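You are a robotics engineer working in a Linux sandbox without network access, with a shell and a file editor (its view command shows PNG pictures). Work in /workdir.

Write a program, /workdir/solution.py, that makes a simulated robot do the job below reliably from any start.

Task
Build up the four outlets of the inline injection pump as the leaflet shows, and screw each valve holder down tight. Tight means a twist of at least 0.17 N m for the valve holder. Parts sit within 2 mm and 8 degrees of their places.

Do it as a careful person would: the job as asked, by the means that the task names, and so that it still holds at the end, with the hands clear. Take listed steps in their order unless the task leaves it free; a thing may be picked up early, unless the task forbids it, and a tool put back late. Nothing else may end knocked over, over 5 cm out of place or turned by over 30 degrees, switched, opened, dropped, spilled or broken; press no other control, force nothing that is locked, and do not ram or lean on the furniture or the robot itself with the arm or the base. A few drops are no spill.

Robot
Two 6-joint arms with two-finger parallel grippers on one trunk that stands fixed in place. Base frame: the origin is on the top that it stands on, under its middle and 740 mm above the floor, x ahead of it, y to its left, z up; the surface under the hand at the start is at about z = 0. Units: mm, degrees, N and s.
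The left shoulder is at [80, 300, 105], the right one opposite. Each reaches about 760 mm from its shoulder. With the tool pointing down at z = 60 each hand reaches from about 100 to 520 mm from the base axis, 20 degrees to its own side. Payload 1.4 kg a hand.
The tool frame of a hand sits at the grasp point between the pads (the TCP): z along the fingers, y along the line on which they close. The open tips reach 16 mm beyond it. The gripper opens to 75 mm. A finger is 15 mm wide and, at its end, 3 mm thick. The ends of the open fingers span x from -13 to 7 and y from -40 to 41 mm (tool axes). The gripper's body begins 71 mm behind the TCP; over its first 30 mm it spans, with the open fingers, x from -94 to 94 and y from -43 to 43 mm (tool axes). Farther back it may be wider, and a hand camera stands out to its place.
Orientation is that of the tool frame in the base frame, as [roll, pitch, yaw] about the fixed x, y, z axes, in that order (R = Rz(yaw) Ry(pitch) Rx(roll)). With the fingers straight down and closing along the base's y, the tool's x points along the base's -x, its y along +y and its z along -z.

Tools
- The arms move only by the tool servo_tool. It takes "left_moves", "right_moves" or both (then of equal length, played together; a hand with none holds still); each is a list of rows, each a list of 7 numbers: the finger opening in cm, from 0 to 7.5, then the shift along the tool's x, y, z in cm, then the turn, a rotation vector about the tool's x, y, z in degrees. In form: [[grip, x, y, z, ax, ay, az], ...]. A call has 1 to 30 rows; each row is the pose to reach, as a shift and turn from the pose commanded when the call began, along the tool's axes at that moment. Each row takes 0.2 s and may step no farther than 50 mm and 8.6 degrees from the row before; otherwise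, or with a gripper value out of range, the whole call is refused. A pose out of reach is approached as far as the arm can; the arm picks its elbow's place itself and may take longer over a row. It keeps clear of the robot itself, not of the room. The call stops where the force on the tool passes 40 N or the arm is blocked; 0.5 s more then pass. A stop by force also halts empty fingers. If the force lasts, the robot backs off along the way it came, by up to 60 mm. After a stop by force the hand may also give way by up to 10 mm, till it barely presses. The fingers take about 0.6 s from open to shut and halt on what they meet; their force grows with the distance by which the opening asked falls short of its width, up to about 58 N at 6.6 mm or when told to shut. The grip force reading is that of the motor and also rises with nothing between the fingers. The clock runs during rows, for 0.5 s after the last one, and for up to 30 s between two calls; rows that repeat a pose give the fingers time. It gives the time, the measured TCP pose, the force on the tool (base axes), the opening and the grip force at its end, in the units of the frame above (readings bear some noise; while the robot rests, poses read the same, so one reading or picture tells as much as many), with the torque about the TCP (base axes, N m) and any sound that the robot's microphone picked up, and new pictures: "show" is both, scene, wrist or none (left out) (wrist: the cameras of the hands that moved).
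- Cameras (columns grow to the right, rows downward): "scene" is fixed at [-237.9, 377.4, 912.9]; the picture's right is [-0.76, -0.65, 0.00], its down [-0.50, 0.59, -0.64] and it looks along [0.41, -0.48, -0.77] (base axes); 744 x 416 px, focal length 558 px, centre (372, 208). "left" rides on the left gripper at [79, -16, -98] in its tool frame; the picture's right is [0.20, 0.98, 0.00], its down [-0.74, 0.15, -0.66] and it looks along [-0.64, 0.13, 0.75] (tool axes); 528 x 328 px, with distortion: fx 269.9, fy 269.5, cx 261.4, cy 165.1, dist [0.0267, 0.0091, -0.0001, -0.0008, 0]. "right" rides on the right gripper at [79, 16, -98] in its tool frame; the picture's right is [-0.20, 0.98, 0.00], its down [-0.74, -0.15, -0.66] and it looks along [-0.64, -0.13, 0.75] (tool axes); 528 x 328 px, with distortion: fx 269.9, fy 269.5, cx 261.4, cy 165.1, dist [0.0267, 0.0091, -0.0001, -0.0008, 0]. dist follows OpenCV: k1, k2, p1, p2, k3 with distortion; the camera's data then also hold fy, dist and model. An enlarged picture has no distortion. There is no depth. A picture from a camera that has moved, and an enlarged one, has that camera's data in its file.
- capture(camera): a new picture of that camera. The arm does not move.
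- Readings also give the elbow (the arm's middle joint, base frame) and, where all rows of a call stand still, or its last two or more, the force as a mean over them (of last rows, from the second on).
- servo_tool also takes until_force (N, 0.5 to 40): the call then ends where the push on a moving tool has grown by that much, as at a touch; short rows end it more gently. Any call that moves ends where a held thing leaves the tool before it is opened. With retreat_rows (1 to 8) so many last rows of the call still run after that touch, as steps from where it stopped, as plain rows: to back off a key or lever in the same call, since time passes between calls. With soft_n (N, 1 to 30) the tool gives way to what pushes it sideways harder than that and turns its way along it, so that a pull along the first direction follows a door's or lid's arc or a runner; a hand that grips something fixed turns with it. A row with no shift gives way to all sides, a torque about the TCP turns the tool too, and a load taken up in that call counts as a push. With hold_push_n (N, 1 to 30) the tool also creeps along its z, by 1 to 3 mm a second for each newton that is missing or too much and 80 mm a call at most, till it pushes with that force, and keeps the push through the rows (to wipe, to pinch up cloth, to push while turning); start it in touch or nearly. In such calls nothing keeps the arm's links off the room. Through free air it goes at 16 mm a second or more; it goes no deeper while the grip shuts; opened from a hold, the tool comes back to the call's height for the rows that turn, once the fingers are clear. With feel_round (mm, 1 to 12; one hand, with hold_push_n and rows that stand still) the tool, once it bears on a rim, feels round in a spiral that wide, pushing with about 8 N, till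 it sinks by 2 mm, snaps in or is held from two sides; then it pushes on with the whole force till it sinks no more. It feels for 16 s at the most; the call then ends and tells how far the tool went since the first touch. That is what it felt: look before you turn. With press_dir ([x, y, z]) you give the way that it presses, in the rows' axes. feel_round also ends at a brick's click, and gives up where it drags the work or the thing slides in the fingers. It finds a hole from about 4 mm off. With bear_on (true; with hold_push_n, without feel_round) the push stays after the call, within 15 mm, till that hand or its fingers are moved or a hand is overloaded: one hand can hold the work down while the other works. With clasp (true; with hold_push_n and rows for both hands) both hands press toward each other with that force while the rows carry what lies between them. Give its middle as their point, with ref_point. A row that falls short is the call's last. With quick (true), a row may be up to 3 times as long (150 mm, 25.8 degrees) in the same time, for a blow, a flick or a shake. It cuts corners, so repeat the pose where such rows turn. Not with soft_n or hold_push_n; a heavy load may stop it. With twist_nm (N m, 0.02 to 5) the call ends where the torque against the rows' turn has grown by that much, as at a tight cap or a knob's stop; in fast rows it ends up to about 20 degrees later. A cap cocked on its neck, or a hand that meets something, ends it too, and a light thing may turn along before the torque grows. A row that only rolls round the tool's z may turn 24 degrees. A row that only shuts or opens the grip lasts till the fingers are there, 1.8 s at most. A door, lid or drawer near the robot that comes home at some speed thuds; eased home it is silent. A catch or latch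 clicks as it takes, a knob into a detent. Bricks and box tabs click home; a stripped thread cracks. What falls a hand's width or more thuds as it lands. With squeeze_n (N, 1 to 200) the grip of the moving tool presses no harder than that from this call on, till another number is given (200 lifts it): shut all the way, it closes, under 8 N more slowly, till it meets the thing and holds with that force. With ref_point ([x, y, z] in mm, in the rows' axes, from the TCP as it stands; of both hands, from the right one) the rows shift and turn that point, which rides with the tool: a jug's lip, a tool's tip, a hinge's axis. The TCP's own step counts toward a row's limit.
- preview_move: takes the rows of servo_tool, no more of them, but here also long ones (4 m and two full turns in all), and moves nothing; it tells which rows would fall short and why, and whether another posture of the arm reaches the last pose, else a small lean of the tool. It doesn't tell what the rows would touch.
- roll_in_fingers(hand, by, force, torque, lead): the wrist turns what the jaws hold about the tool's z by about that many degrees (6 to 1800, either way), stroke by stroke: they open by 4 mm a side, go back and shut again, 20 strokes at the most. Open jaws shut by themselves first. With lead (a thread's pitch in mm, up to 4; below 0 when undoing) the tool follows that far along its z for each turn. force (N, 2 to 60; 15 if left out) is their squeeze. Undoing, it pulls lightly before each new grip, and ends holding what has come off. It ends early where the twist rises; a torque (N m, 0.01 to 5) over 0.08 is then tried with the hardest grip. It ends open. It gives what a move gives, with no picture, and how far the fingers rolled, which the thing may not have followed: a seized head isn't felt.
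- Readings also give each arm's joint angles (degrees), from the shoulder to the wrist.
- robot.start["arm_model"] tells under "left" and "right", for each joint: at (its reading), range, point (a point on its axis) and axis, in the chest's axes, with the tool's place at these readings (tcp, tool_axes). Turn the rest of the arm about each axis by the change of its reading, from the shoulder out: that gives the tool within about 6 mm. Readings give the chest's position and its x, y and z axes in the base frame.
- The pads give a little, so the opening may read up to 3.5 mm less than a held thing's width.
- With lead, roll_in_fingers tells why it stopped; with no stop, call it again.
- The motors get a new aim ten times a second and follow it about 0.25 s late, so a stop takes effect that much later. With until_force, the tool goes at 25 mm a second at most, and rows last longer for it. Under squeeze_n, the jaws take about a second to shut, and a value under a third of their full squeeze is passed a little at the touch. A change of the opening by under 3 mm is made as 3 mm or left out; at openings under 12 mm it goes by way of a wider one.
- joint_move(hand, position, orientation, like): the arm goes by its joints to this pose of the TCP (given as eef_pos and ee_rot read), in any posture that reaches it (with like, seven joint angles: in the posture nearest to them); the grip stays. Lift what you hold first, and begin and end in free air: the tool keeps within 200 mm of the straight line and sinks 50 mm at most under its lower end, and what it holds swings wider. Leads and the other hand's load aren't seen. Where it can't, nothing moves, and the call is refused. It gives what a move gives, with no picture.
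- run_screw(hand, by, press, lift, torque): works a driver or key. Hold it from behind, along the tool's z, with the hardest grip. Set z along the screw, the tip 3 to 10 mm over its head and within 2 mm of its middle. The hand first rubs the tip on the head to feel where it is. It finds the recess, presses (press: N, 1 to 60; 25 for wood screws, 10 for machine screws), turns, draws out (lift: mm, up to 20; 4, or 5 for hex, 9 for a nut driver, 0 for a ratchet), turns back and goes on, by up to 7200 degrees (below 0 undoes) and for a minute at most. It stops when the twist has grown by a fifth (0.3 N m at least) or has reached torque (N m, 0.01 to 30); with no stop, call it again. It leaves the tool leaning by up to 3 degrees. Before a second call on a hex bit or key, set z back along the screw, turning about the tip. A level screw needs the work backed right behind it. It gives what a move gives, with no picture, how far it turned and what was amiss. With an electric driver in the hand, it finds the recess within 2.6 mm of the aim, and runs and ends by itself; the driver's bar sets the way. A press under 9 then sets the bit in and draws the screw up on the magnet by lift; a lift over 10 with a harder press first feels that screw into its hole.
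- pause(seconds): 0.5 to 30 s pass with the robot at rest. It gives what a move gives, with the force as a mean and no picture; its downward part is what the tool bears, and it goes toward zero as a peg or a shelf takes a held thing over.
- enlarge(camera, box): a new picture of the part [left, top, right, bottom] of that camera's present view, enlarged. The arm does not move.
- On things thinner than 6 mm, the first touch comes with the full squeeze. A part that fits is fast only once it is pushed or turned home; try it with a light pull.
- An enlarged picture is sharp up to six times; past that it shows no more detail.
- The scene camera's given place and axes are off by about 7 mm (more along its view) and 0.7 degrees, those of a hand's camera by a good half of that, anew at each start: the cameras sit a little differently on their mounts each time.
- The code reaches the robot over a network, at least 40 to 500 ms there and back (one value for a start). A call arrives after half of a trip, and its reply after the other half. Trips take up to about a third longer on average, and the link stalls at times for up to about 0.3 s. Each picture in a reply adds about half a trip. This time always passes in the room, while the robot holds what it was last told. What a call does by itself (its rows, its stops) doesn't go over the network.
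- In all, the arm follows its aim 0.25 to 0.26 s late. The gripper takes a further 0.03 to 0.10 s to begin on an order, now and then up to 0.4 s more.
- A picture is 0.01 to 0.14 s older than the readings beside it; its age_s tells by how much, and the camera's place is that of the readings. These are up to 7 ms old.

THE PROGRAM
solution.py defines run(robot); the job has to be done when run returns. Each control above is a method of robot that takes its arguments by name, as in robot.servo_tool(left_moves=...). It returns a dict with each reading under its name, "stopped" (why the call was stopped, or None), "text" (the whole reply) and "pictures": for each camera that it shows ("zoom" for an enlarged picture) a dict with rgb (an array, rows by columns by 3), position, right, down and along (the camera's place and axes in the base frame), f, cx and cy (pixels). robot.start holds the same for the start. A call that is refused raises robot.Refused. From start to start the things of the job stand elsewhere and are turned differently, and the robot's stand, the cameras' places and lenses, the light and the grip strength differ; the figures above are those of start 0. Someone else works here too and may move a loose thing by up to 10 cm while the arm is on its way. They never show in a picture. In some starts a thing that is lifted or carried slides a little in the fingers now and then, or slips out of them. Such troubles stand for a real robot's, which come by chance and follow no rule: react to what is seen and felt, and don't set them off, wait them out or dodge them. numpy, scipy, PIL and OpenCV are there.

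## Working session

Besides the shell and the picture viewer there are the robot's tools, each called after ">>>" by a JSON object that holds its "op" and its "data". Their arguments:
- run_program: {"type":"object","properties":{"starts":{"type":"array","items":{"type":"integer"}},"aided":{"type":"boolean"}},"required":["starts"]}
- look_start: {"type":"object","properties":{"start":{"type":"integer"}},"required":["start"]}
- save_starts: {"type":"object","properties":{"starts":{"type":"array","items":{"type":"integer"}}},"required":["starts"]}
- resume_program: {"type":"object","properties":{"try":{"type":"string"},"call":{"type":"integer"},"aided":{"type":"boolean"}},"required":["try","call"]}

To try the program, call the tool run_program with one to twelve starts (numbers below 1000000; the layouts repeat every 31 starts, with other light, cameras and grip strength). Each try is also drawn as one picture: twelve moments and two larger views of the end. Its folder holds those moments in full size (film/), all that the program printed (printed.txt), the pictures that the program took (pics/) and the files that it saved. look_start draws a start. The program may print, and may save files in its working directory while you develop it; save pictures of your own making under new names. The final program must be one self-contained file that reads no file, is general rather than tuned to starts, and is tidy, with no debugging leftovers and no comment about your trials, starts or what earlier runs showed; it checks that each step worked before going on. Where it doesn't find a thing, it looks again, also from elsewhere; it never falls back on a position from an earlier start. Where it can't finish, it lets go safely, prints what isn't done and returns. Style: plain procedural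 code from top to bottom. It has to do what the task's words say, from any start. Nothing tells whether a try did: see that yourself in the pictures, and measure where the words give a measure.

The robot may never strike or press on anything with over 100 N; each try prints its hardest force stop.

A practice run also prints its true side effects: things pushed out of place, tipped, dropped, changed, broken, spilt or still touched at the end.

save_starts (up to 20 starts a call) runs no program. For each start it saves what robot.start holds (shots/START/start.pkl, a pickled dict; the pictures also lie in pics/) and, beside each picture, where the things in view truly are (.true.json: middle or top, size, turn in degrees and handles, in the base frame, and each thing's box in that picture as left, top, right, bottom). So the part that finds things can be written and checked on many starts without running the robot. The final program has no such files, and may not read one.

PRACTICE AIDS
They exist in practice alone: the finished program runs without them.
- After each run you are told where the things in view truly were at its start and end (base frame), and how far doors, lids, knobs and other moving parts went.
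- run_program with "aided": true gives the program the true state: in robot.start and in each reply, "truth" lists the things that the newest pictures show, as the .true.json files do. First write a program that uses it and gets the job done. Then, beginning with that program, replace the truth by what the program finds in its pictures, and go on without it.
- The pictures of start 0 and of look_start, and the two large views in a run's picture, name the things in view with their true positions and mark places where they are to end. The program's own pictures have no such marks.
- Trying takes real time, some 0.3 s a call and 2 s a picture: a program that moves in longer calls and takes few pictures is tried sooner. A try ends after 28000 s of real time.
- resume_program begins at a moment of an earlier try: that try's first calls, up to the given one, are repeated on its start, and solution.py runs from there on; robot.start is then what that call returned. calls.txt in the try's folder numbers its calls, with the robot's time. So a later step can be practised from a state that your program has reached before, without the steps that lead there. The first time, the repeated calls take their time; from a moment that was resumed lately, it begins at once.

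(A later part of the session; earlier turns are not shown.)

```bash
cd /workdir && cat src/e_moves.py src/f_looks.py
```

```text
# ---------------------------------------------------------------- moves

def reading():
    T = pose(S.reply[S.arm.hand + '_eef_pos'])
    T[:3, :3] = Rotation.from_euler('xyz', S.reply[S.arm.hand + '_ee_rot'], degrees=True).as_matrix()
    return T


def note(reply):
    """Take in a reply. The joint angles are made finer by the reading of the tool's pose."""
    S.reply, hand = reply, S.arm.hand
    q = np.array(reply[hand + '_joint angles'])[JOINTS]
    fine = solve(chain, reading(), q, np.array([q - 3, q + 3]))
    S.q, S.width = q if fine is None else fine, reply[hand + '_width']


def tool():
    return tool_at(S.q)


def fingertips():
    return apply(tool(), (0, 0, TIP))


def between(waypoints, mm, degrees):
    """Joint angles along the waypoints, in steps no longer than given."""
    steps = []
    for a, b in zip(waypoints, waypoints[1:]):
        poses = [chain(q)[0] for q in np.linspace(a, b, 5)]
        size = [untwist(inv(A) @ B) for A, B in zip(poses, poses[1:])]
        n = int(4 * max(max(norm(d[:3]) / mm, norm(d[3:]) / degrees) for d in size)) + 1
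        steps += list(np.linspace(a, b, n + 1)[1:])
    return steps


def rows_for(start, steps):
    origin = inv(chain(start)[0])
    rows = [[S.opening / 10, *untwist(origin @ chain(q)[0]) / (10, 10, 10, 1, 1, 1)] for q in steps]
    return {S.arm.hand + '_moves': np.array(rows).tolist()}


def play(steps, opening=None, **options):
    """Run through the joint angles, a row each. A part that gets lost is a trouble, and so is a stop not asked for."""
    S.opening = opening or S.opening
    steps = between([S.q] + list(steps), 45, 8.2)
    for k in range(0, len(steps), 30):
        asked = {key: value for key, value in options.items() if key != 'show' or k + 30 >= len(steps)}
        note(S.robot.servo_tool(**rows_for(steps[k - 1] if k else S.q, steps[k:k + 30]), **asked))
        if S.held and S.width < S.opening + 2:
            name, S.held = S.held.kind.name, None
            raise RuntimeError(f'a {name} has slipped out of the fingers')
        if S.reply['stopped'] and 'twist_nm' in options:
            return
        if S.reply['stopped'] or 'would meet' in S.reply['text']:
            S.barred.append(S.q)
            raise RuntimeError('the arm has been stopped on its way')


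def allowed(way):
    """Whether the robot would go the whole way without coming too near itself."""
    steps = between(way, 60, 20)
    return 'short' not in S.robot.preview_move(**rows_for(S.q, steps[::-1 - len(steps) // 30][::-1]))['text']


def clamp(width, **options):
    play([S.q] * 3, width - 7, squeeze_n=SQUEEZE, **options)


def let_go(opening, **options):
    S.held = None
    play([S.q] * 3, opening, squeeze_n=200, **options)


def straight(goal, mm=8.0):
    """Joint angles along the straight line to the goal, as far as the arm reaches."""
    steps, start = [S.q], tool()
    d = untwist(inv(start) @ goal)
    for share in np.linspace(0, 1, int(max(norm(d[:3]) / mm, norm(d[3:]) / 5)) + 2)[1:]:
        q = joints_for(start @ twist(d * share), steps[-1], 0.0)
        if q is None:
            break
        steps.append(q)
    return steps[1:] or steps


def rise(height):
    play(straight(shifted(tool(), height)))


def creep(goal, **options):
    steps = straight(goal, 1.5)
    play(steps + steps[-1:], **options)


def rocking(q):
    """Joint angles that rock about q ever less, so that friction leaves the joints on it."""
    return [q + share * np.array([0.5, 0.4, -0.8, 0.6, 0.8, 0.8]) for share in (1, -0.8, 0.6, -0.4, 0.2, 0)]


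def settle(goal, **options):
    q = joints_for(goal, S.q, 0.0)
    need(q is not None, 'a place is out of reach')
    play(straight(goal, 6)[:-1] + rocking(q), **options)


def leaned(T, angle):
    """The pose with the fingers turned outward, away from the arm's base, about their tips."""
    tips, heading = apply(T, (0, 0, TIP)), np.radians(bearing(T[:3, 3]))
    return pose(tips, angle * np.array([np.sin(heading), -np.cos(heading), 0])) @ pose(-tips) @ T


def within_reach(T, q=None):
    """Joint angles for the pose, leaned as little as need be, or None."""
    for angle in range(0, 46, 3):
        found = joints_for(leaned(T, angle), q, 3.0)
        if found is not None:
            return found
    return None


# ---------------------------------------------------------------- keeping clear

def pose_of(part):
    return part.anchor.pose @ part.place


def things(spare=None):
    """The pump, the board and the parts whose places are known, as (pose, shape)."""
    return [(a.pose, a.form) for a in (S.pump, S.board)] + [
        (pose_of(p), p.kind.form) for p in S.parts if p.anchor and p is not spare]


def furniture():
    return [(pose(foot_of(S.arm)), ARM_FOOT), (pose(foot_of(S.other)), IDLE_ARM), (flat(0, 0), MAST)]


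def obstacles(spare=None):
    """All that the hand keeps clear of. Behind the work, where the leaflets lean, it does not go at all."""
    back = max([apply(S.board.pose, BOARD.corners)[:, 0].max(), S.pump.pose[0, 3] + 90]
               + [pose_of(p)[0, 3] + 25 for p in S.parts if p.anchor])
    return things(spare) + furniture() + [(flat(0, 0), TABLE), (flat(back, 0), LEAFLETS)]


def hand_points(width):
    """Points over the hand, in the tool frame."""
    points = []
    for z in (TIP, 13, 7, 0, -9, -20, -31, -43, -56, -66):
        back = np.interp(-z, (-TIP, 4, 28, 43, 56), (-5.6, -21, -42, -64, -95))
        for y in (width / 2, width / 2 + np.interp(-z, (-TIP, 5, 66), (3, 6.6, 30))):
            points += [(x, s * y, z) for x in np.linspace(back, 6.5, 4 + int(-back / 12)) for s in (1, -1)]
    points += [(x, y, z) for x in np.linspace(-95, 8, 6) for y in (-43, -15, 15, 43) for z in (-68, -92)]
    points += [np.add(p, (-43, 0, 0)) for z in (-120, -155, -190) for p in polygon(32, z, 6)]
    points += [S.camera[:3, 3] + (3, 0, -12) + s * 18 * axis for axis in np.eye(3) for s in (1, -1)]
    return np.array(points, float)


def clearance(q, points, solids, least):
    """The hand's room at q, as a multiple of what it should have: least at the fingertips, more behind them."""
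    T, joints = true_chain(q)[:2]
    p, upper = apply(S.fix @ T, points), joints[2] - joints[1]
    along = np.clip((p - joints[1]) @ upper / (upper @ upper), 0, 1)
    own = min(norm(p - joints[1] - np.outer(along, upper), axis=1).min() - 36, distances(p, furniture()[:1]).min())
    forearm = distances(np.linspace(joints[2], joints[4], 12), solids).min() - 32
    room = distances(p, solids) / (least + 0.07 * np.clip(12 - points[:, 2], 0, 80))
    return min(room.min(), own / 20, forearm / 10, *(norm(q - barred) / 15 for barred in S.barred))


def route(start, goal, width):
    """The lowest free way between two postures, up, across and down, or None."""
    points, solids, best = hand_points(width), obstacles(), (0.3, None)
    if S.held:
        points = np.vstack([points, apply(inv(S.hold), S.held.kind.form.corners[::3])])
    ends = [tool_at(q) for q in (start, goal)]
    for height in (0, 45, 60, 80, 100, 130, 160, 185, 205, 225, 245, 265):
        tops = [q if T[2, 3] >= height else within_reach(shifted(T, height - T[2, 3]), q)
                for q, T in zip((start, goal), ends)]
        if any(q is None for q in tops):
            continue
        upright = [q for q in between([start, tops[0]], 14, 8) + between([tops[1], goal], 14, 8)
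                   if min(norm(tool_at(q)[:3, 3] - T[:3, 3]) for T in ends) > 12]
        room = min([clearance(q, points, solids, 9) for q in tops[:1] + between(tops, 14, 8)]
                   + [2 * clearance(q, points, solids, 1.5) for q in upright])
        if room > best[0]:
            best = (room + 0.05, [start, *tops, goal])
        if room >= 1:
            break
    return best[1]


def follow(way, opening=None, **options):
    corners = [q for k, q in enumerate(way) if k == 0 or norm(q - way[k - 1]) > 1e-6]
    steps = sum((between([a, b], 30, 7) + [b] for a, b in zip(corners, corners[1:])), [])
    play(steps + rocking(way[-1]), opening, **options)


def travel(goal, opening=None, **options):
    """Go to a pose of the tool, leaned as its reach asks, by the lowest free way."""
    S.fix = np.eye(4)
    q = within_reach(goal)
    way = None if q is None else route(S.q, q, max(S.width, opening or 0))
    if q is not None and not (way and allowed(way)):
        S.barred.append(q)
        way = None
    need(way, 'there is no free way')
    follow(way, opening, **options)


# ---------------------------------------------------------------- looking with the hand camera

def hand_picture(raw, q, width):
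    pic = prepare(raw, tool_at(q) @ S.camera)
    pic.q, pic.width = q, width
    return aim(pic)


def aim(pic, T=None):
    """Set the picture's camera, and the fingers in front of it, by the present calibration or by a tool's pose."""
    T = tool_at(pic.q) if T is None else T
    pic.camera, pic.cover = T @ S.camera, [(T, fingers(round(pic.width), 1.2))]
    return pic


def pictures(point=None, zoom=3.0):
    """The hand camera's present picture, and an enlarged one round the point."""
    hand = S.arm.hand
    raw = S.reply['pictures'].get(hand) or S.robot.capture(camera=hand)['pictures'][hand]
    pics = [hand_picture(raw, S.q, S.width)]
    if point is not None:
        size = np.array(pics[0].rgb.shape[1::-1])
        middle = np.clip(project(pics[0], point), size / zoom / 2, size - size / zoom / 2)
        corners = np.r_[middle - size / zoom / 2, middle + size / zoom / 2]
        pics.append(hand_picture(S.robot.enlarge(camera=hand, box=corners.tolist())['pictures']['zoom'], S.q, S.width))
    return pics


def find_fingers(pics):
    """Set where the camera is on the hand, by the fingers' outline in pictures with the same opening."""
    edges = []
    for s in (1, -1):
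        y = pics[0].width / 2 + 0.07
        edges += line((5.5, s * y, 15.5), (-5, s * y, 15.5)) + line((-6.5, s * y, 14.3), (-21, s * y, -5.3))
        edges += line((6.43, s * (y + 3.26), 12.5), (6.69, s * (y + 5.87), -2.5))
        edges += line((6.2, s * (y + 0.4), 15.6), (6.5, s * (y + 2.2), 15.9)) * 2
    form = shape(edges, [], step=0.8)
    mean = SimpleNamespace(**vars(pics[0]))
    mean.im = np.percentile([features(pic.rgb, 0.7) for pic in pics], 70, axis=0).astype('f4') * np.float32([1, 0, 0])
    mean.gx, mean.gy = gradients(mean.im)
    mean.camera, mean.cover = S.camera, []
    points, ways = outline(edges, 1.5, np.zeros(3))
    normals = normals_of(mean, points, ways)[1]
    shifts = np.stack(np.meshgrid(*[np.arange(-10, 10.1, 1.0)] * 3), -1).reshape(-1, 3)
    g = contrast(mean, project(mean, points[:, None] + shifts), normals)
    start = pose(shifts[(g / (g + 0.05)).mean(0).argmax()])
    found = fit([mean], [(start, form)], [], start, (3, 3, 3, 0.2, 0.2, 0.2), (1.5, 1, 1, 0.7, 0.7, 0.7))
    S.camera = inv(found.motion @ start) @ S.camera
    return found.score


def held_thing():
    return [(tool() @ inv(S.hold), S.held.kind.form)] if S.held else []


def locate(pics, anchor, wide=0.0):
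    """Correct the tool's pose by the pump or the board in the pictures, searching as wide as given. Gives the fit."""
    own = [p for p in S.parts if p.anchor is anchor is S.board]
    shown = [(anchor.pose, anchor.form)] + [(pose_of(p), p.kind.form) for p in own]
    others = [(pose_of(p), p.kind.form) for p in S.parts if p.anchor and not p.anchor is anchor is S.board]
    others += [(a.pose, a.form) for a in (S.pump, S.board) if a is not anchor] + held_thing()
    T, start = tool_at(pics[0].q), np.eye(4)
    if wide:
        start = align(pics[0], shown, others, wide)
        found = fit(pics, [(start @ P, form) for P, form in shown], others, start @ T, (8, 8, 8, 3, 3, 3),
                    (5, 4, 4, 3, 3, 2, 2, 1.5, 1, 0.7, 0.7))
    else:
        found = fit(pics, shown, others, T, (1.5, 1.5, 1.5, 0.15, 0.15, 0.15), (3, 2, 1.5, 1, 0.7, 0.4))
    found.good = found.score > 0.35 and found.count > 60
    if found.good:
        S.fix = inv(found.motion @ start) @ S.fix
        spread = inv(found.info + np.eye(6) * 1e-2) * 2 + PLAY
        found.sighting = SimpleNamespace(q=pics[0].q, anchor=anchor, weight=inv(spread),
                                         tool=inv(anchor.pose) @ tool_at(pics[0].q))
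        for pic in pics:
            aim(pic)
    return found


def locate_nearer(pics, point):
    """Correct the tool's pose by whichever of pump and board is nearer to the point and shows."""
    for anchor in sorted((S.pump, S.board), key=lambda a: norm(a.pose[:2, 3] - point[:2])):
        if locate(pics, anchor).good:
            break
    return pics


def look(anchor, point, zoom=3.0, learn=False):
    """Pictures round the point, with the tool's pose corrected by the anchor. To learn keeps that for calibrating."""
    pics = pictures(point, zoom)
    if anchor is S.table:
        return locate_nearer(pics, point)
    found = locate(pics, anchor)
    if not found.good:
        found = locate(pics, anchor, 4)
    if not found.good:
        S.moved = anchor
        raise RuntimeError(f'the {anchor.name} is not where it was')
    if learn:
        S.sightings.append(found.sighting)
    return pics


def shows(pic, points, screens):
    """How well the picture shows each point: not behind the screens, and less at its rim, from afar or at a slant."""
    eye, seen = pic.camera[:3, 3], in_view(pic, points)
    if seen.any():
        seen[seen] = ~hidden(points[seen], eye, screens + pic.cover)
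    inside = (pic.centre - np.abs(project(pic, points) - pic.centre)).min(1).clip(0, 45) / 45
    return seen * inside * unit(eye - points)[:, 2].clip(0) ** 1.5 * np.minimum(1, 280 / norm(eye - points, axis=1))


def best_view(point, distances, worth, earlier, wary):
    """The way to the posture, unlike the earlier pictures', whose view of the point has most worth, or None.

    A wary view keeps high over all that is not known yet, and over the holders to come.
    """
    S.fix, options = np.eye(4), []
    rays = unit(np.array([(0, -0.37, 1), (0, -0.17, 1), (-0.45, -0.33, 1), (0.45, -0.33, 1)]))
    for turn, lean in itertools.product(range(-105, 106, 35), range(-24, 37, 12)):
        R = flat(0, 0, 0, bearing(point)) @ pose(turn=(0, -lean, 0)) @ flat(0, 0, 0, turn) @ FLIP
        novelty = min([1] + [0.1 + norm(untwist(inv(R) @ tool_at(pic.q))[3:]) / 70
                             + norm(pic.camera[:2, 3] - point[:2]) / 300 * wary for pic in earlier])
        for ray, distance in itertools.product(rays, distances):
            T = pose(point - apply(R @ S.camera, ray * distance)) @ R
            if apply(T, (0, 0, TIP))[2] > 110 * wary:
                options.append((novelty * worth(aim(S.lens, T)), T))
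    points, solids = hand_points(75), obstacles() + [(S.pump.pose, CROWN)] * wary
    for merit, T in sorted(options, key=lambda option: -option[0]):
        q = joints_for(T, None, 3.0) if merit > 0 else None
        way = q is not None and clearance(q, points, solids, 12 + 10 * wary) >= 1 and route(S.q, q, 75)
        if way and allowed(way):
            return way
    return None


def views_of(points, count, distances, screens, zoom=None):
    """The pictures of the points from up to count postures. With a zoom they are near views, and enlarged too."""
    views, middle = [], points.mean(0)
    for _ in range(count):
        way = best_view(middle, distances, lambda pic: shows(pic, points, screens).sum(),
                        [view[0] for view in views], not zoom)
        if way:
            follow(way, None if S.held else 75, show='wrist')
            views.append(pictures(middle, zoom) if zoom else pictures())
    return views


def register(views, point):
    """Set the cameras of several views as well as the pump or the board in them allows."""
    for pics in views:
        S.fix = np.eye(4)
        locate_nearer([aim(pic) for pic in pics], point)
    S.fix = np.eye(4)
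    return views


def middle_of(k, T):
    return apply(T, (0, 0, k.height / 2))


def refit(pics, part, T, sigma, reaches):
    """Fit a part that is not held, starting from pose T. The motions are along level axes through its middle."""
    found = fit(pics, [(T, part.kind.form)], things(part), pose(middle_of(part.kind, T)), sigma, reaches)
    found.pose = found.motion @ T
    return found


def check_hold(pics):
    """See whether the held part has slid or turned in the fingers, and go by that from now on."""
    k, T = S.held.kind, tool() @ inv(S.hold)

    def fit_from(slide, sigma):
        start = T @ pose((0, 0, k.waist)) @ twist(slide) @ pose((0, 0, -k.waist))
        found = fit(pics, [(start, k.form)], things(), start @ pose((0, 0, k.waist)), sigma, (2, 1.5, 1, 0.6, 0.4))
        found.pose = found.motion @ start
        return found

    best = fit_from(np.zeros(6), (0.6, 0.3, 0.6, 0.5, 1.5, 2))
    if best.score < 0.5:
        slides = [(x, 0, z, 0, pivot, 0) for x in (-3, 0, 3) for z in (-5, -2.5, 0, 2.5) for pivot in (-12, 0, 12)]
        other = max((fit_from(slide, (2, 0.3, 2, 1, 6, 8)) for slide in slides), key=lambda found: found.score)
        best = other if other.score > best.score + 0.1 else best
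    change = untwist(inv(T) @ best.pose)
    if best.score > 0.4 and (norm(change[:3]) > 1.2 or norm(change[3:5]) > 3):
        S.hold = inv(best.pose) @ tool()
```

```bash
cd /workdir && cat src/g_survey.py src/h_plan.py
```

```text
# ---------------------------------------------------------------- finding the work

def kind(name, form, colour, height, home, width, waist, bite, gates, release, seat, rests, slack):
    """colour: its brightness and colour contrasts, less those of the table.
    home: the row on the board and the height of the foot there.
    width, waist, bite: the fingers close on that width at that height, and their tips reach so far beyond it.
    gates, release, seat: the foot's heights over the pump where it may catch, where it is let go and where it sits.
    rests: the leans at which it rests on a flat top. slack: the lean from which it falls back on its foot."""
    return SimpleNamespace(**locals(), reversible=form is WASHER or form is SPRING)


BLACK, STEEL, COPPER, BRASS = (-1.15, -0.19, -0.08), (-0.45, -0.13, -0.04), (-0.45, 0.66, -0.14), (-0.45, 0.57, 0.24)
KINDS = [kind('pump barrel', BARREL, BLACK, 47.3, (-78, 12), 22, 43, 5, (0, -22.5), -34, -60, (0, 85.4, 180), 3),
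         kind('delivery valve', VALVE, STEEL, 22.3, (-22, 12), 14, 11.3, 4.3, (0,), -5.5, -12.7, (0, 109), 28),
         kind('copper washer', WASHER, COPPER, 2, (30, 20), 22, 1, 2.3, (9.5, 3.5), 0.6, -8.5, (0,), 45),
         kind('valve spring', SPRING, BLACK, 19, (80, 12), 11.5, 13, 5, (9.5,), 4, 3.3, (0, 90), 14),
         kind('valve holder', HOLDER, BRASS, 47, None, 22, 27, 5, (22, 3.5), 1.5, -7, (0, 90), 10)]
SQUEEZE = 35


def bore(i, z=0.0, yaw=0.0):
    return S.pump.pose @ flat(BORES[i], 0, z, yaw)


def scene_pictures():
    """The scene camera's view, in four enlarged pieces."""
    h, w = S.robot.start['pictures']['scene']['rgb'].shape[:2]
    boxes = [[x * w, y * h, (x + 0.53) * w, (y + 0.53) * h] for x in (0, 0.47) for y in (0, 0.47)]
    return [prepare(S.robot.enlarge(camera='scene', box=b)['pictures']['zoom']) for b in boxes]


def spot(pics, anchor, centre, half, yaws):
    """Set the pump's or the board's rough pose from the pictures."""
    T = sweep(pics, anchor.form, np.r_[centre[:2], anchor.height], half, 3, yaws)
    found = fit(pics, [(T, anchor.form)], [], T, (5, 5, 0.1, 0.5, 0.5, 3), (5, 4, 3))
    anchor.pose = anchor.spotted = level(found.motion @ T, anchor.height)


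def face_pump(pics):
    """Turn the pump's pose round if its governor, which has the colour of its top, shows at the other end."""
    top, governor = grid((0, 0), (100, 0), 50, 0)[0], grid((-128, 0), (10, 20), 5, -15).reshape(-1, 3)
    poses, misfits = [S.pump.pose, S.pump.pose @ flat(0, 0, 0, 180)], []
    for T in poses:
        misfit = [1.0]
        for pic in pics:
            a, b = (p[in_view(pic, p) & ~hidden(p, pic.camera[:3, 3], pic.cover)]
                    for p in (apply(T, top), apply(T, governor)))
            if len(a):
                misfit += list(norm((colours(pic, b) - np.median(colours(pic, a), 0)) * (0.3, 1, 1), axis=1))
        misfits.append(np.mean(np.minimum(misfit, 0.4)))
    S.pump.pose = poses[np.argmin(misfits)]


def overviews(anchor):
    half, z = ((90, 90), 25) if anchor is S.board else ((110, 22), 1)
    points = apply(anchor.pose, grid((0, 0), half, 22, z).reshape(-1, 3))
    screens = [(a.pose, a.form) for a in (S.pump, S.board) if a is not anchor]
    return [view[0] for view in views_of(points, 4, (200, 240, 290), screens)]


def surroundings(pics):
    """More pictures, so that with the given ones they show the work and the table all round it."""
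    places = CELLS[::5, ::5].reshape(-1, 3)
    places = places[(distances(places, things(), 200) < 170) & (norm(places - foot_of(S.arm), axis=1) < 500)]
    places[:, 2] = floor_under(places) + 6
    places = places[(distances(places, obstacles()) > 3) & (places[:, 0] > 0)]
    screens, near, more = things()[:2] + furniture(), norm(places[:, None] - places, axis=2) < 100, []
    wanted = np.prod([1 - shows(aim(pic), places, screens) for pic in pics], axis=0)
    while len(more) < 12 and (near @ wanted).max() > 5:
        patch = near[(near @ wanted).argmax()]
        way = best_view(np.average(places, 0, wanted * patch), (250, 310),
                        lambda pic: wanted * (0.3 + patch) @ shows(pic, places, screens), [], True)
        if way:
            follow(way, 75, show='wrist')
            more += pictures()
            wanted *= 1 - shows(more[-1], places, screens)
        wanted[patch] *= 0.7
    return more


def measure(pics, reaches):
    """Calibrate on pictures of the pump and the board, which may show so many degrees off, round by round."""
    earlier = S.sightings
    for reach in reaches:
        S.sightings = list(earlier)
        for pic, anchor in itertools.product(pics, (S.pump, S.board)):
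            S.fix = np.eye(4)
            found = locate([aim(pic)], anchor, reach)
            if found.score > 0.55 and found.count > (200 if anchor is S.pump else 800):
                S.sightings.append(found.sighting)
        calibrate()
    for anchor in (S.pump, S.board):
        need(sum(s.anchor is anchor for s in S.sightings) > 1, f'the {anchor.name} was not found')


def find_again(anchor):
    """Find the pump or the board after it has been moved."""
    former = SimpleNamespace(**vars(anchor))
    for s in S.sightings:
        if s.anchor is anchor:
            s.anchor = former
    yaws = yaw_of(anchor.pose) + np.arange(-45, 46, 3.0)
    spot(overviews(anchor) + scene_pictures(), anchor, anchor.pose[:3, 3], (130, 130), yaws)
    measure(overviews(anchor), (6, 3))


def choose_arm(hand):
    S.arm, S.other = arm_of(hand), arm_of('left' if hand == 'right' else 'right')
    raw = S.robot.start['pictures'][hand]
    note(S.robot.start)
    S.camera = inv(reading()) @ from_axes(raw['right'], raw['down'], raw['along'], raw['position'])
    S.lens = hand_picture(raw, S.q, 75)


def make_room():
    """Draw the hand on the pump's side back from the leaflets, and the other one aside if it is near the board."""
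    hands = ('left', 'right') if S.pump.pose[1, 3] < 0 else ('right', 'left')
    for hand, aside in zip(hands, (60, 0)):
        choose_arm(hand)
        if not aside or abs(foot_of(S.arm)[1] - S.board.pose[1, 3]) < 420:
            back = within_reach(pose((-100 - aside, 0, 50 + aside)) @ tool(), S.q)
            follow([S.q, back, back - (aside, 0, 0, 0, 0, 0)])


def survey():
    """Find the pump and the board, and calibrate the arm and its camera on them."""
    pics = scene_pictures()
    for anchor in (S.pump, S.board):
        spot(pics, anchor, (300, 0), (250, 820), np.arange(0, 360, 4.0))
    face_pump(pics)
    make_room()
    seen = overviews(S.board) + overviews(S.pump)
    find_fingers(seen)
    measure(seen, (10, 4, 2))
    more = surroundings(seen)
    measure(more, (3,))
    S.before = [aim(pic) for pic in seen + more]
    map_table(S.before)


def begin(robot):
    S.robot, S.cal, S.fix, S.held, S.sightings = robot, np.zeros(len(EXPECTED)), np.eye(4), None, []
    S.opening, S.bare, S.taken, S.moved, S.barred = 75, False, False, None, []
    choose_arm('right')
    S.table = SimpleNamespace(name='table', pose=np.eye(4))
    S.pump = SimpleNamespace(name='pump', form=PUMP, height=PUMP_TOP, pose=None)
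    S.board = SimpleNamespace(name='parts board', form=BOARD, height=0.0, pose=None)
    S.parts = [SimpleNamespace(kind=k, anchor=k.home and S.board, place=k.home and flat(k.home[0], v, k.home[1]),
                               bore=None, tight=False, misses=0) for k in KINDS for v in COLUMNS]


# ---------------------------------------------------------------- the bare table

CELL = 5.0
CELLS = grid((200, 0), (350, 850), CELL, 0)


def map_table(pics):
    """Mark where the pictures show bare table, and where they show only something else."""
    places, shown = CELLS.reshape(-1, 3), []
    for pic in pics:
        eye = pic.camera[:3, 3]
        seen = in_view(pic, places) & (norm(places - eye, axis=1) < 2.2 * eye[2])
        seen[seen] = ~hidden(places[seen] + (0, 0, 1), eye, things() + pic.cover)
        uv = project(pic, CELLS)
        rough = cv2.dilate(np.sqrt((pic.gx ** 2 + pic.gy ** 2).sum(2)), None)
        shown.append((seen.reshape(CELLS.shape[:2]), sample(cv2.blur(pic.im, (3, 3)), uv), sample(rough, uv)))
    if S.bare is False:
        near = distances(places, things()).reshape(CELLS.shape[:2]) < 50
        S.beige = np.median(np.vstack([colour[seen & near] for seen, colour, _ in shown]), 0)
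    for seen, colour, rough in shown:
        plain = (norm((colour - S.beige) * (0.08, 1, 1), axis=2) < 0.09) & (rough < 0.05)
        S.bare, S.taken = S.bare | seen & plain, S.taken | seen & ~plain


def over_clutter(points):
    """Whether any of the points is low over a part of the table that is not bare."""
    cells = np.round((points[points[:, 2] < 40, :2] - CELLS[0, 0, :2]) / CELL).astype(int)
    clutter = cv2.morphologyEx((S.taken & ~S.bare).astype('u1'), cv2.MORPH_OPEN, np.ones((3, 3)))
    return clutter[cells[:, 1].clip(0, len(clutter) - 1), cells[:, 0].clip(0, len(clutter[0]) - 1)].any()


def free_spots(count):
    """Places on the bare table, in easy reach and with room about them, the best first."""
    bare = cv2.morphologyEx(S.bare.astype('u1'), cv2.MORPH_CLOSE, np.ones((2, 2)))
    room = cv2.distanceTransform(bare, cv2.DIST_L2, 3) * CELL
    reach = norm(CELLS - foot_of(S.arm), axis=2)
    usable = (room > 22) & (reach > 150) & (reach < 400)
    solids = [(T, form) for T, form in obstacles() if form is not TABLE]
    if usable.any():
        room[usable] = np.minimum(room[usable] + 10, distances(CELLS[usable] + (0, 0, 5), solids))
    merit, spots = np.where(usable & (room > 30), room - np.abs(reach - 240) / 5, -np.inf), []
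    while len(spots) < count and merit.max() > -np.inf:
        spots.append(CELLS[np.unravel_index(merit.argmax(), merit.shape)])
        merit[norm(CELLS - spots[-1], axis=2) < 45] = -np.inf
    return spots


# ---------------------------------------------------------------- planning grips
# A hold is the tool's pose in the frame of the part between the fingers. The fingers close along the part's y and may
# be tilted about that line: for reach, or to take up a part that lies.

TILTS = [0] + [s * tilt for tilt in (4, 8, 12, 16, 20, 25, 30, 36, 42, 48, 55, 63, 72, 85, 100, 115, 130, 150)
               for s in (1, -1)]
NO_WAY = (np.inf, None)


def cheapest(options):
    return min(options, key=lambda option: option[0], default=NO_WAY)


def hold_of(k, tilt, share=1.0):
    """The hold at a tilt and with a share of the full bite, and the width there. From the side, a valve is taken by
    its flange."""
    waist, width = (2.2, 22) if k.form is VALVE and abs(tilt) > 30 else (k.waist, k.width)
    return pose((0, 0, waist), (0, -tilt, 0)) @ FLIP @ pose((-0.4, 0, share * k.bite - TIP)), width


def cost_of(T, rises, points, solids):
    """How awkward the tool's pose and the rises above it are; infinite if out of reach or without room."""
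    if T[2, 2] > -0.4 or abs(wrap(bearing(T[:3, 3]) - yaw_of(T) + 180)) > 135:
        return np.inf
    if distances(apply(shifted(T, rises[0]), points[::3]), solids).min() < 0:
        return np.inf
    q, room = None, 2.5
    for height in rises:
        q = joints_for(shifted(T, height), q, 3.0)
        room = 0 if q is None else min(room, clearance(q, points, solids, 0.8))
        if room < 0.55:
            return np.inf
    return 10 / room ** 2 + (q[5] / 100) ** 2


def grips(k, P, solids, most_tilt=180):
    """The ways to take a part at pose P, the straightest first: cost, turn of the part's frame, hold and width."""
    lean = lean_of(P)
    yaws = np.arange(0, 360, 60.0 if k.form is HOLDER and lean < 30 else 10.0)
    turns = [flat(0, 0, 0, yaw + np.degrees(np.arctan2(P[2, 1], P[2, 0])) * (lean >= 30)) for yaw in yaws]
    if k.reversible and lean > 60:
        turns += [pose((0, 0, k.height)) @ FLIP @ turn for turn in turns]
    turns = [turn for turn in turns if abs((P @ turn)[2, 1]) < 0.55]
    for tilt in [tilt for tilt in TILTS if abs(tilt) <= most_tilt]:
        for share in (1.0, 0.6, 0.25):
            hold, width = hold_of(k, tilt, share)
            points = np.vstack([hand_points(width + (11 if k.form is HOLDER else 8)), hand_points(width - 2)[:48]])
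            cost, turn = cheapest((cost_of(P @ turn @ hold, (1, 15, 36)[:2 + (k.form is BARREL)], points, solids)
                                   + 30 * (P @ turn)[2, 1] ** 2, turn) for turn in turns)
            if cost < np.inf:
                yield cost + abs(tilt) / 3 + 8 * (1 - share), turn, hold, width
                break


def lowest_finger(hold):
    points = apply(hold, hand_points(22))
    return points[norm(points[:, :2], axis=1) < 32, 2].min()


def release_height(k, hold):
    return max(k.release, 0.4 - lowest_finger(hold))


def swing(i, hold, solids):
    """The longest row of yaws, falling, through which the hand can turn a holder in bore i."""
    points, rows = hand_points(33), [[]]
    for yaw in bearing(bore(i)[:3, 3]) - yaw_of(S.pump.pose) + np.arange(130, -131, -10):
        if cost_of(bore(i, 0, yaw) @ hold, (-6, 3), points, solids) < np.inf:
            rows[-1].append(yaw)
        else:
            rows.append([])
    return max(rows, key=len)


def into_bore(k, hold, i, solids):
    """The cost and the best yaw for setting a part that is held so into bore i."""
    release, points = release_height(k, hold), hand_points(k.width + 8)
    if release > k.gates[-1] - 1.5:
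        return NO_WAY
    if k.form is HOLDER:
        yaws = swing(i, hold, solids)
        likings = [(yaw, max(0, 120 - yaw + yaws[-1]) / 10) for yaw in yaws[:-6]]
    else:
        likings = [(yaw, (wrap(yaw - 90) / 60) ** 2) for yaw in range(0, 360, 10)]
    return cheapest((cost_of(bore(i, 0, yaw) @ hold, (release + 1.2, k.gates[0] + 7), points, solids) + liking, yaw)
                    for yaw, liking in likings)


def places_aside(k, hold, leans, solids):
    """The poses on the bare table at which a part that is held so can be set down at one of the leans."""
    points, spots = hand_points(32), free_spots(8)
    for lean in np.copysign(leans, hold[0, 2]):
        for place in spots:
            poses = [pose(place) @ resting(k, lean, heading) for heading in range(0, 360, 15)]
            costs = [cost_of(P @ hold, (1.5, 25), points, solids) for P in poses]
            for n in np.argsort(costs):
                if costs[n] < np.inf and not over_clutter(apply(poses[n] @ hold, points)):
                    yield poses[n]


def place_to_stand(k, hold, solids):
    return next(places_aside(k, hold, (0, k.slack / 2, k.slack), solids), None)


def place_to_lie(k, hold, solids):
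    """A place to lay the part down from which it can be taken up so as to stand it."""
    for P, _ in zip(places_aside(k, hold, k.rests[1:2], solids), range(30)):
        for _, _, next_hold, _ in grips(k, P, solids, 50 + k.slack):
            if place_to_stand(k, next_hold, solids) is not None:
                return P
    return None


def plan(part, i):
    """How to grip the part so that it goes into bore i, or else so that it can be set down to be gripped anew."""
    k, solids, best, options = part.kind, obstacles(part), NO_WAY, []
    for cost, *grip in grips(k, pose_of(part), solids):
        tilt = lean_of(grip[1] @ FLIP)
        if best[0] < 5 + tilt / 3:
            break
        options.append((cost, grip))
        if tilt < 60:
            best = cheapest([best, (cost + into_bore(k, grip[1], i, solids)[0], grip)])
    if best[0] < np.inf:
        return best[1]
    for place_for in (place_to_stand, place_to_lie):
        for _, grip in sorted(options, key=lambda option: option[0])[:6]:
            if place_for(k, grip[1], solids) is not None:
                return grip
    return None
```

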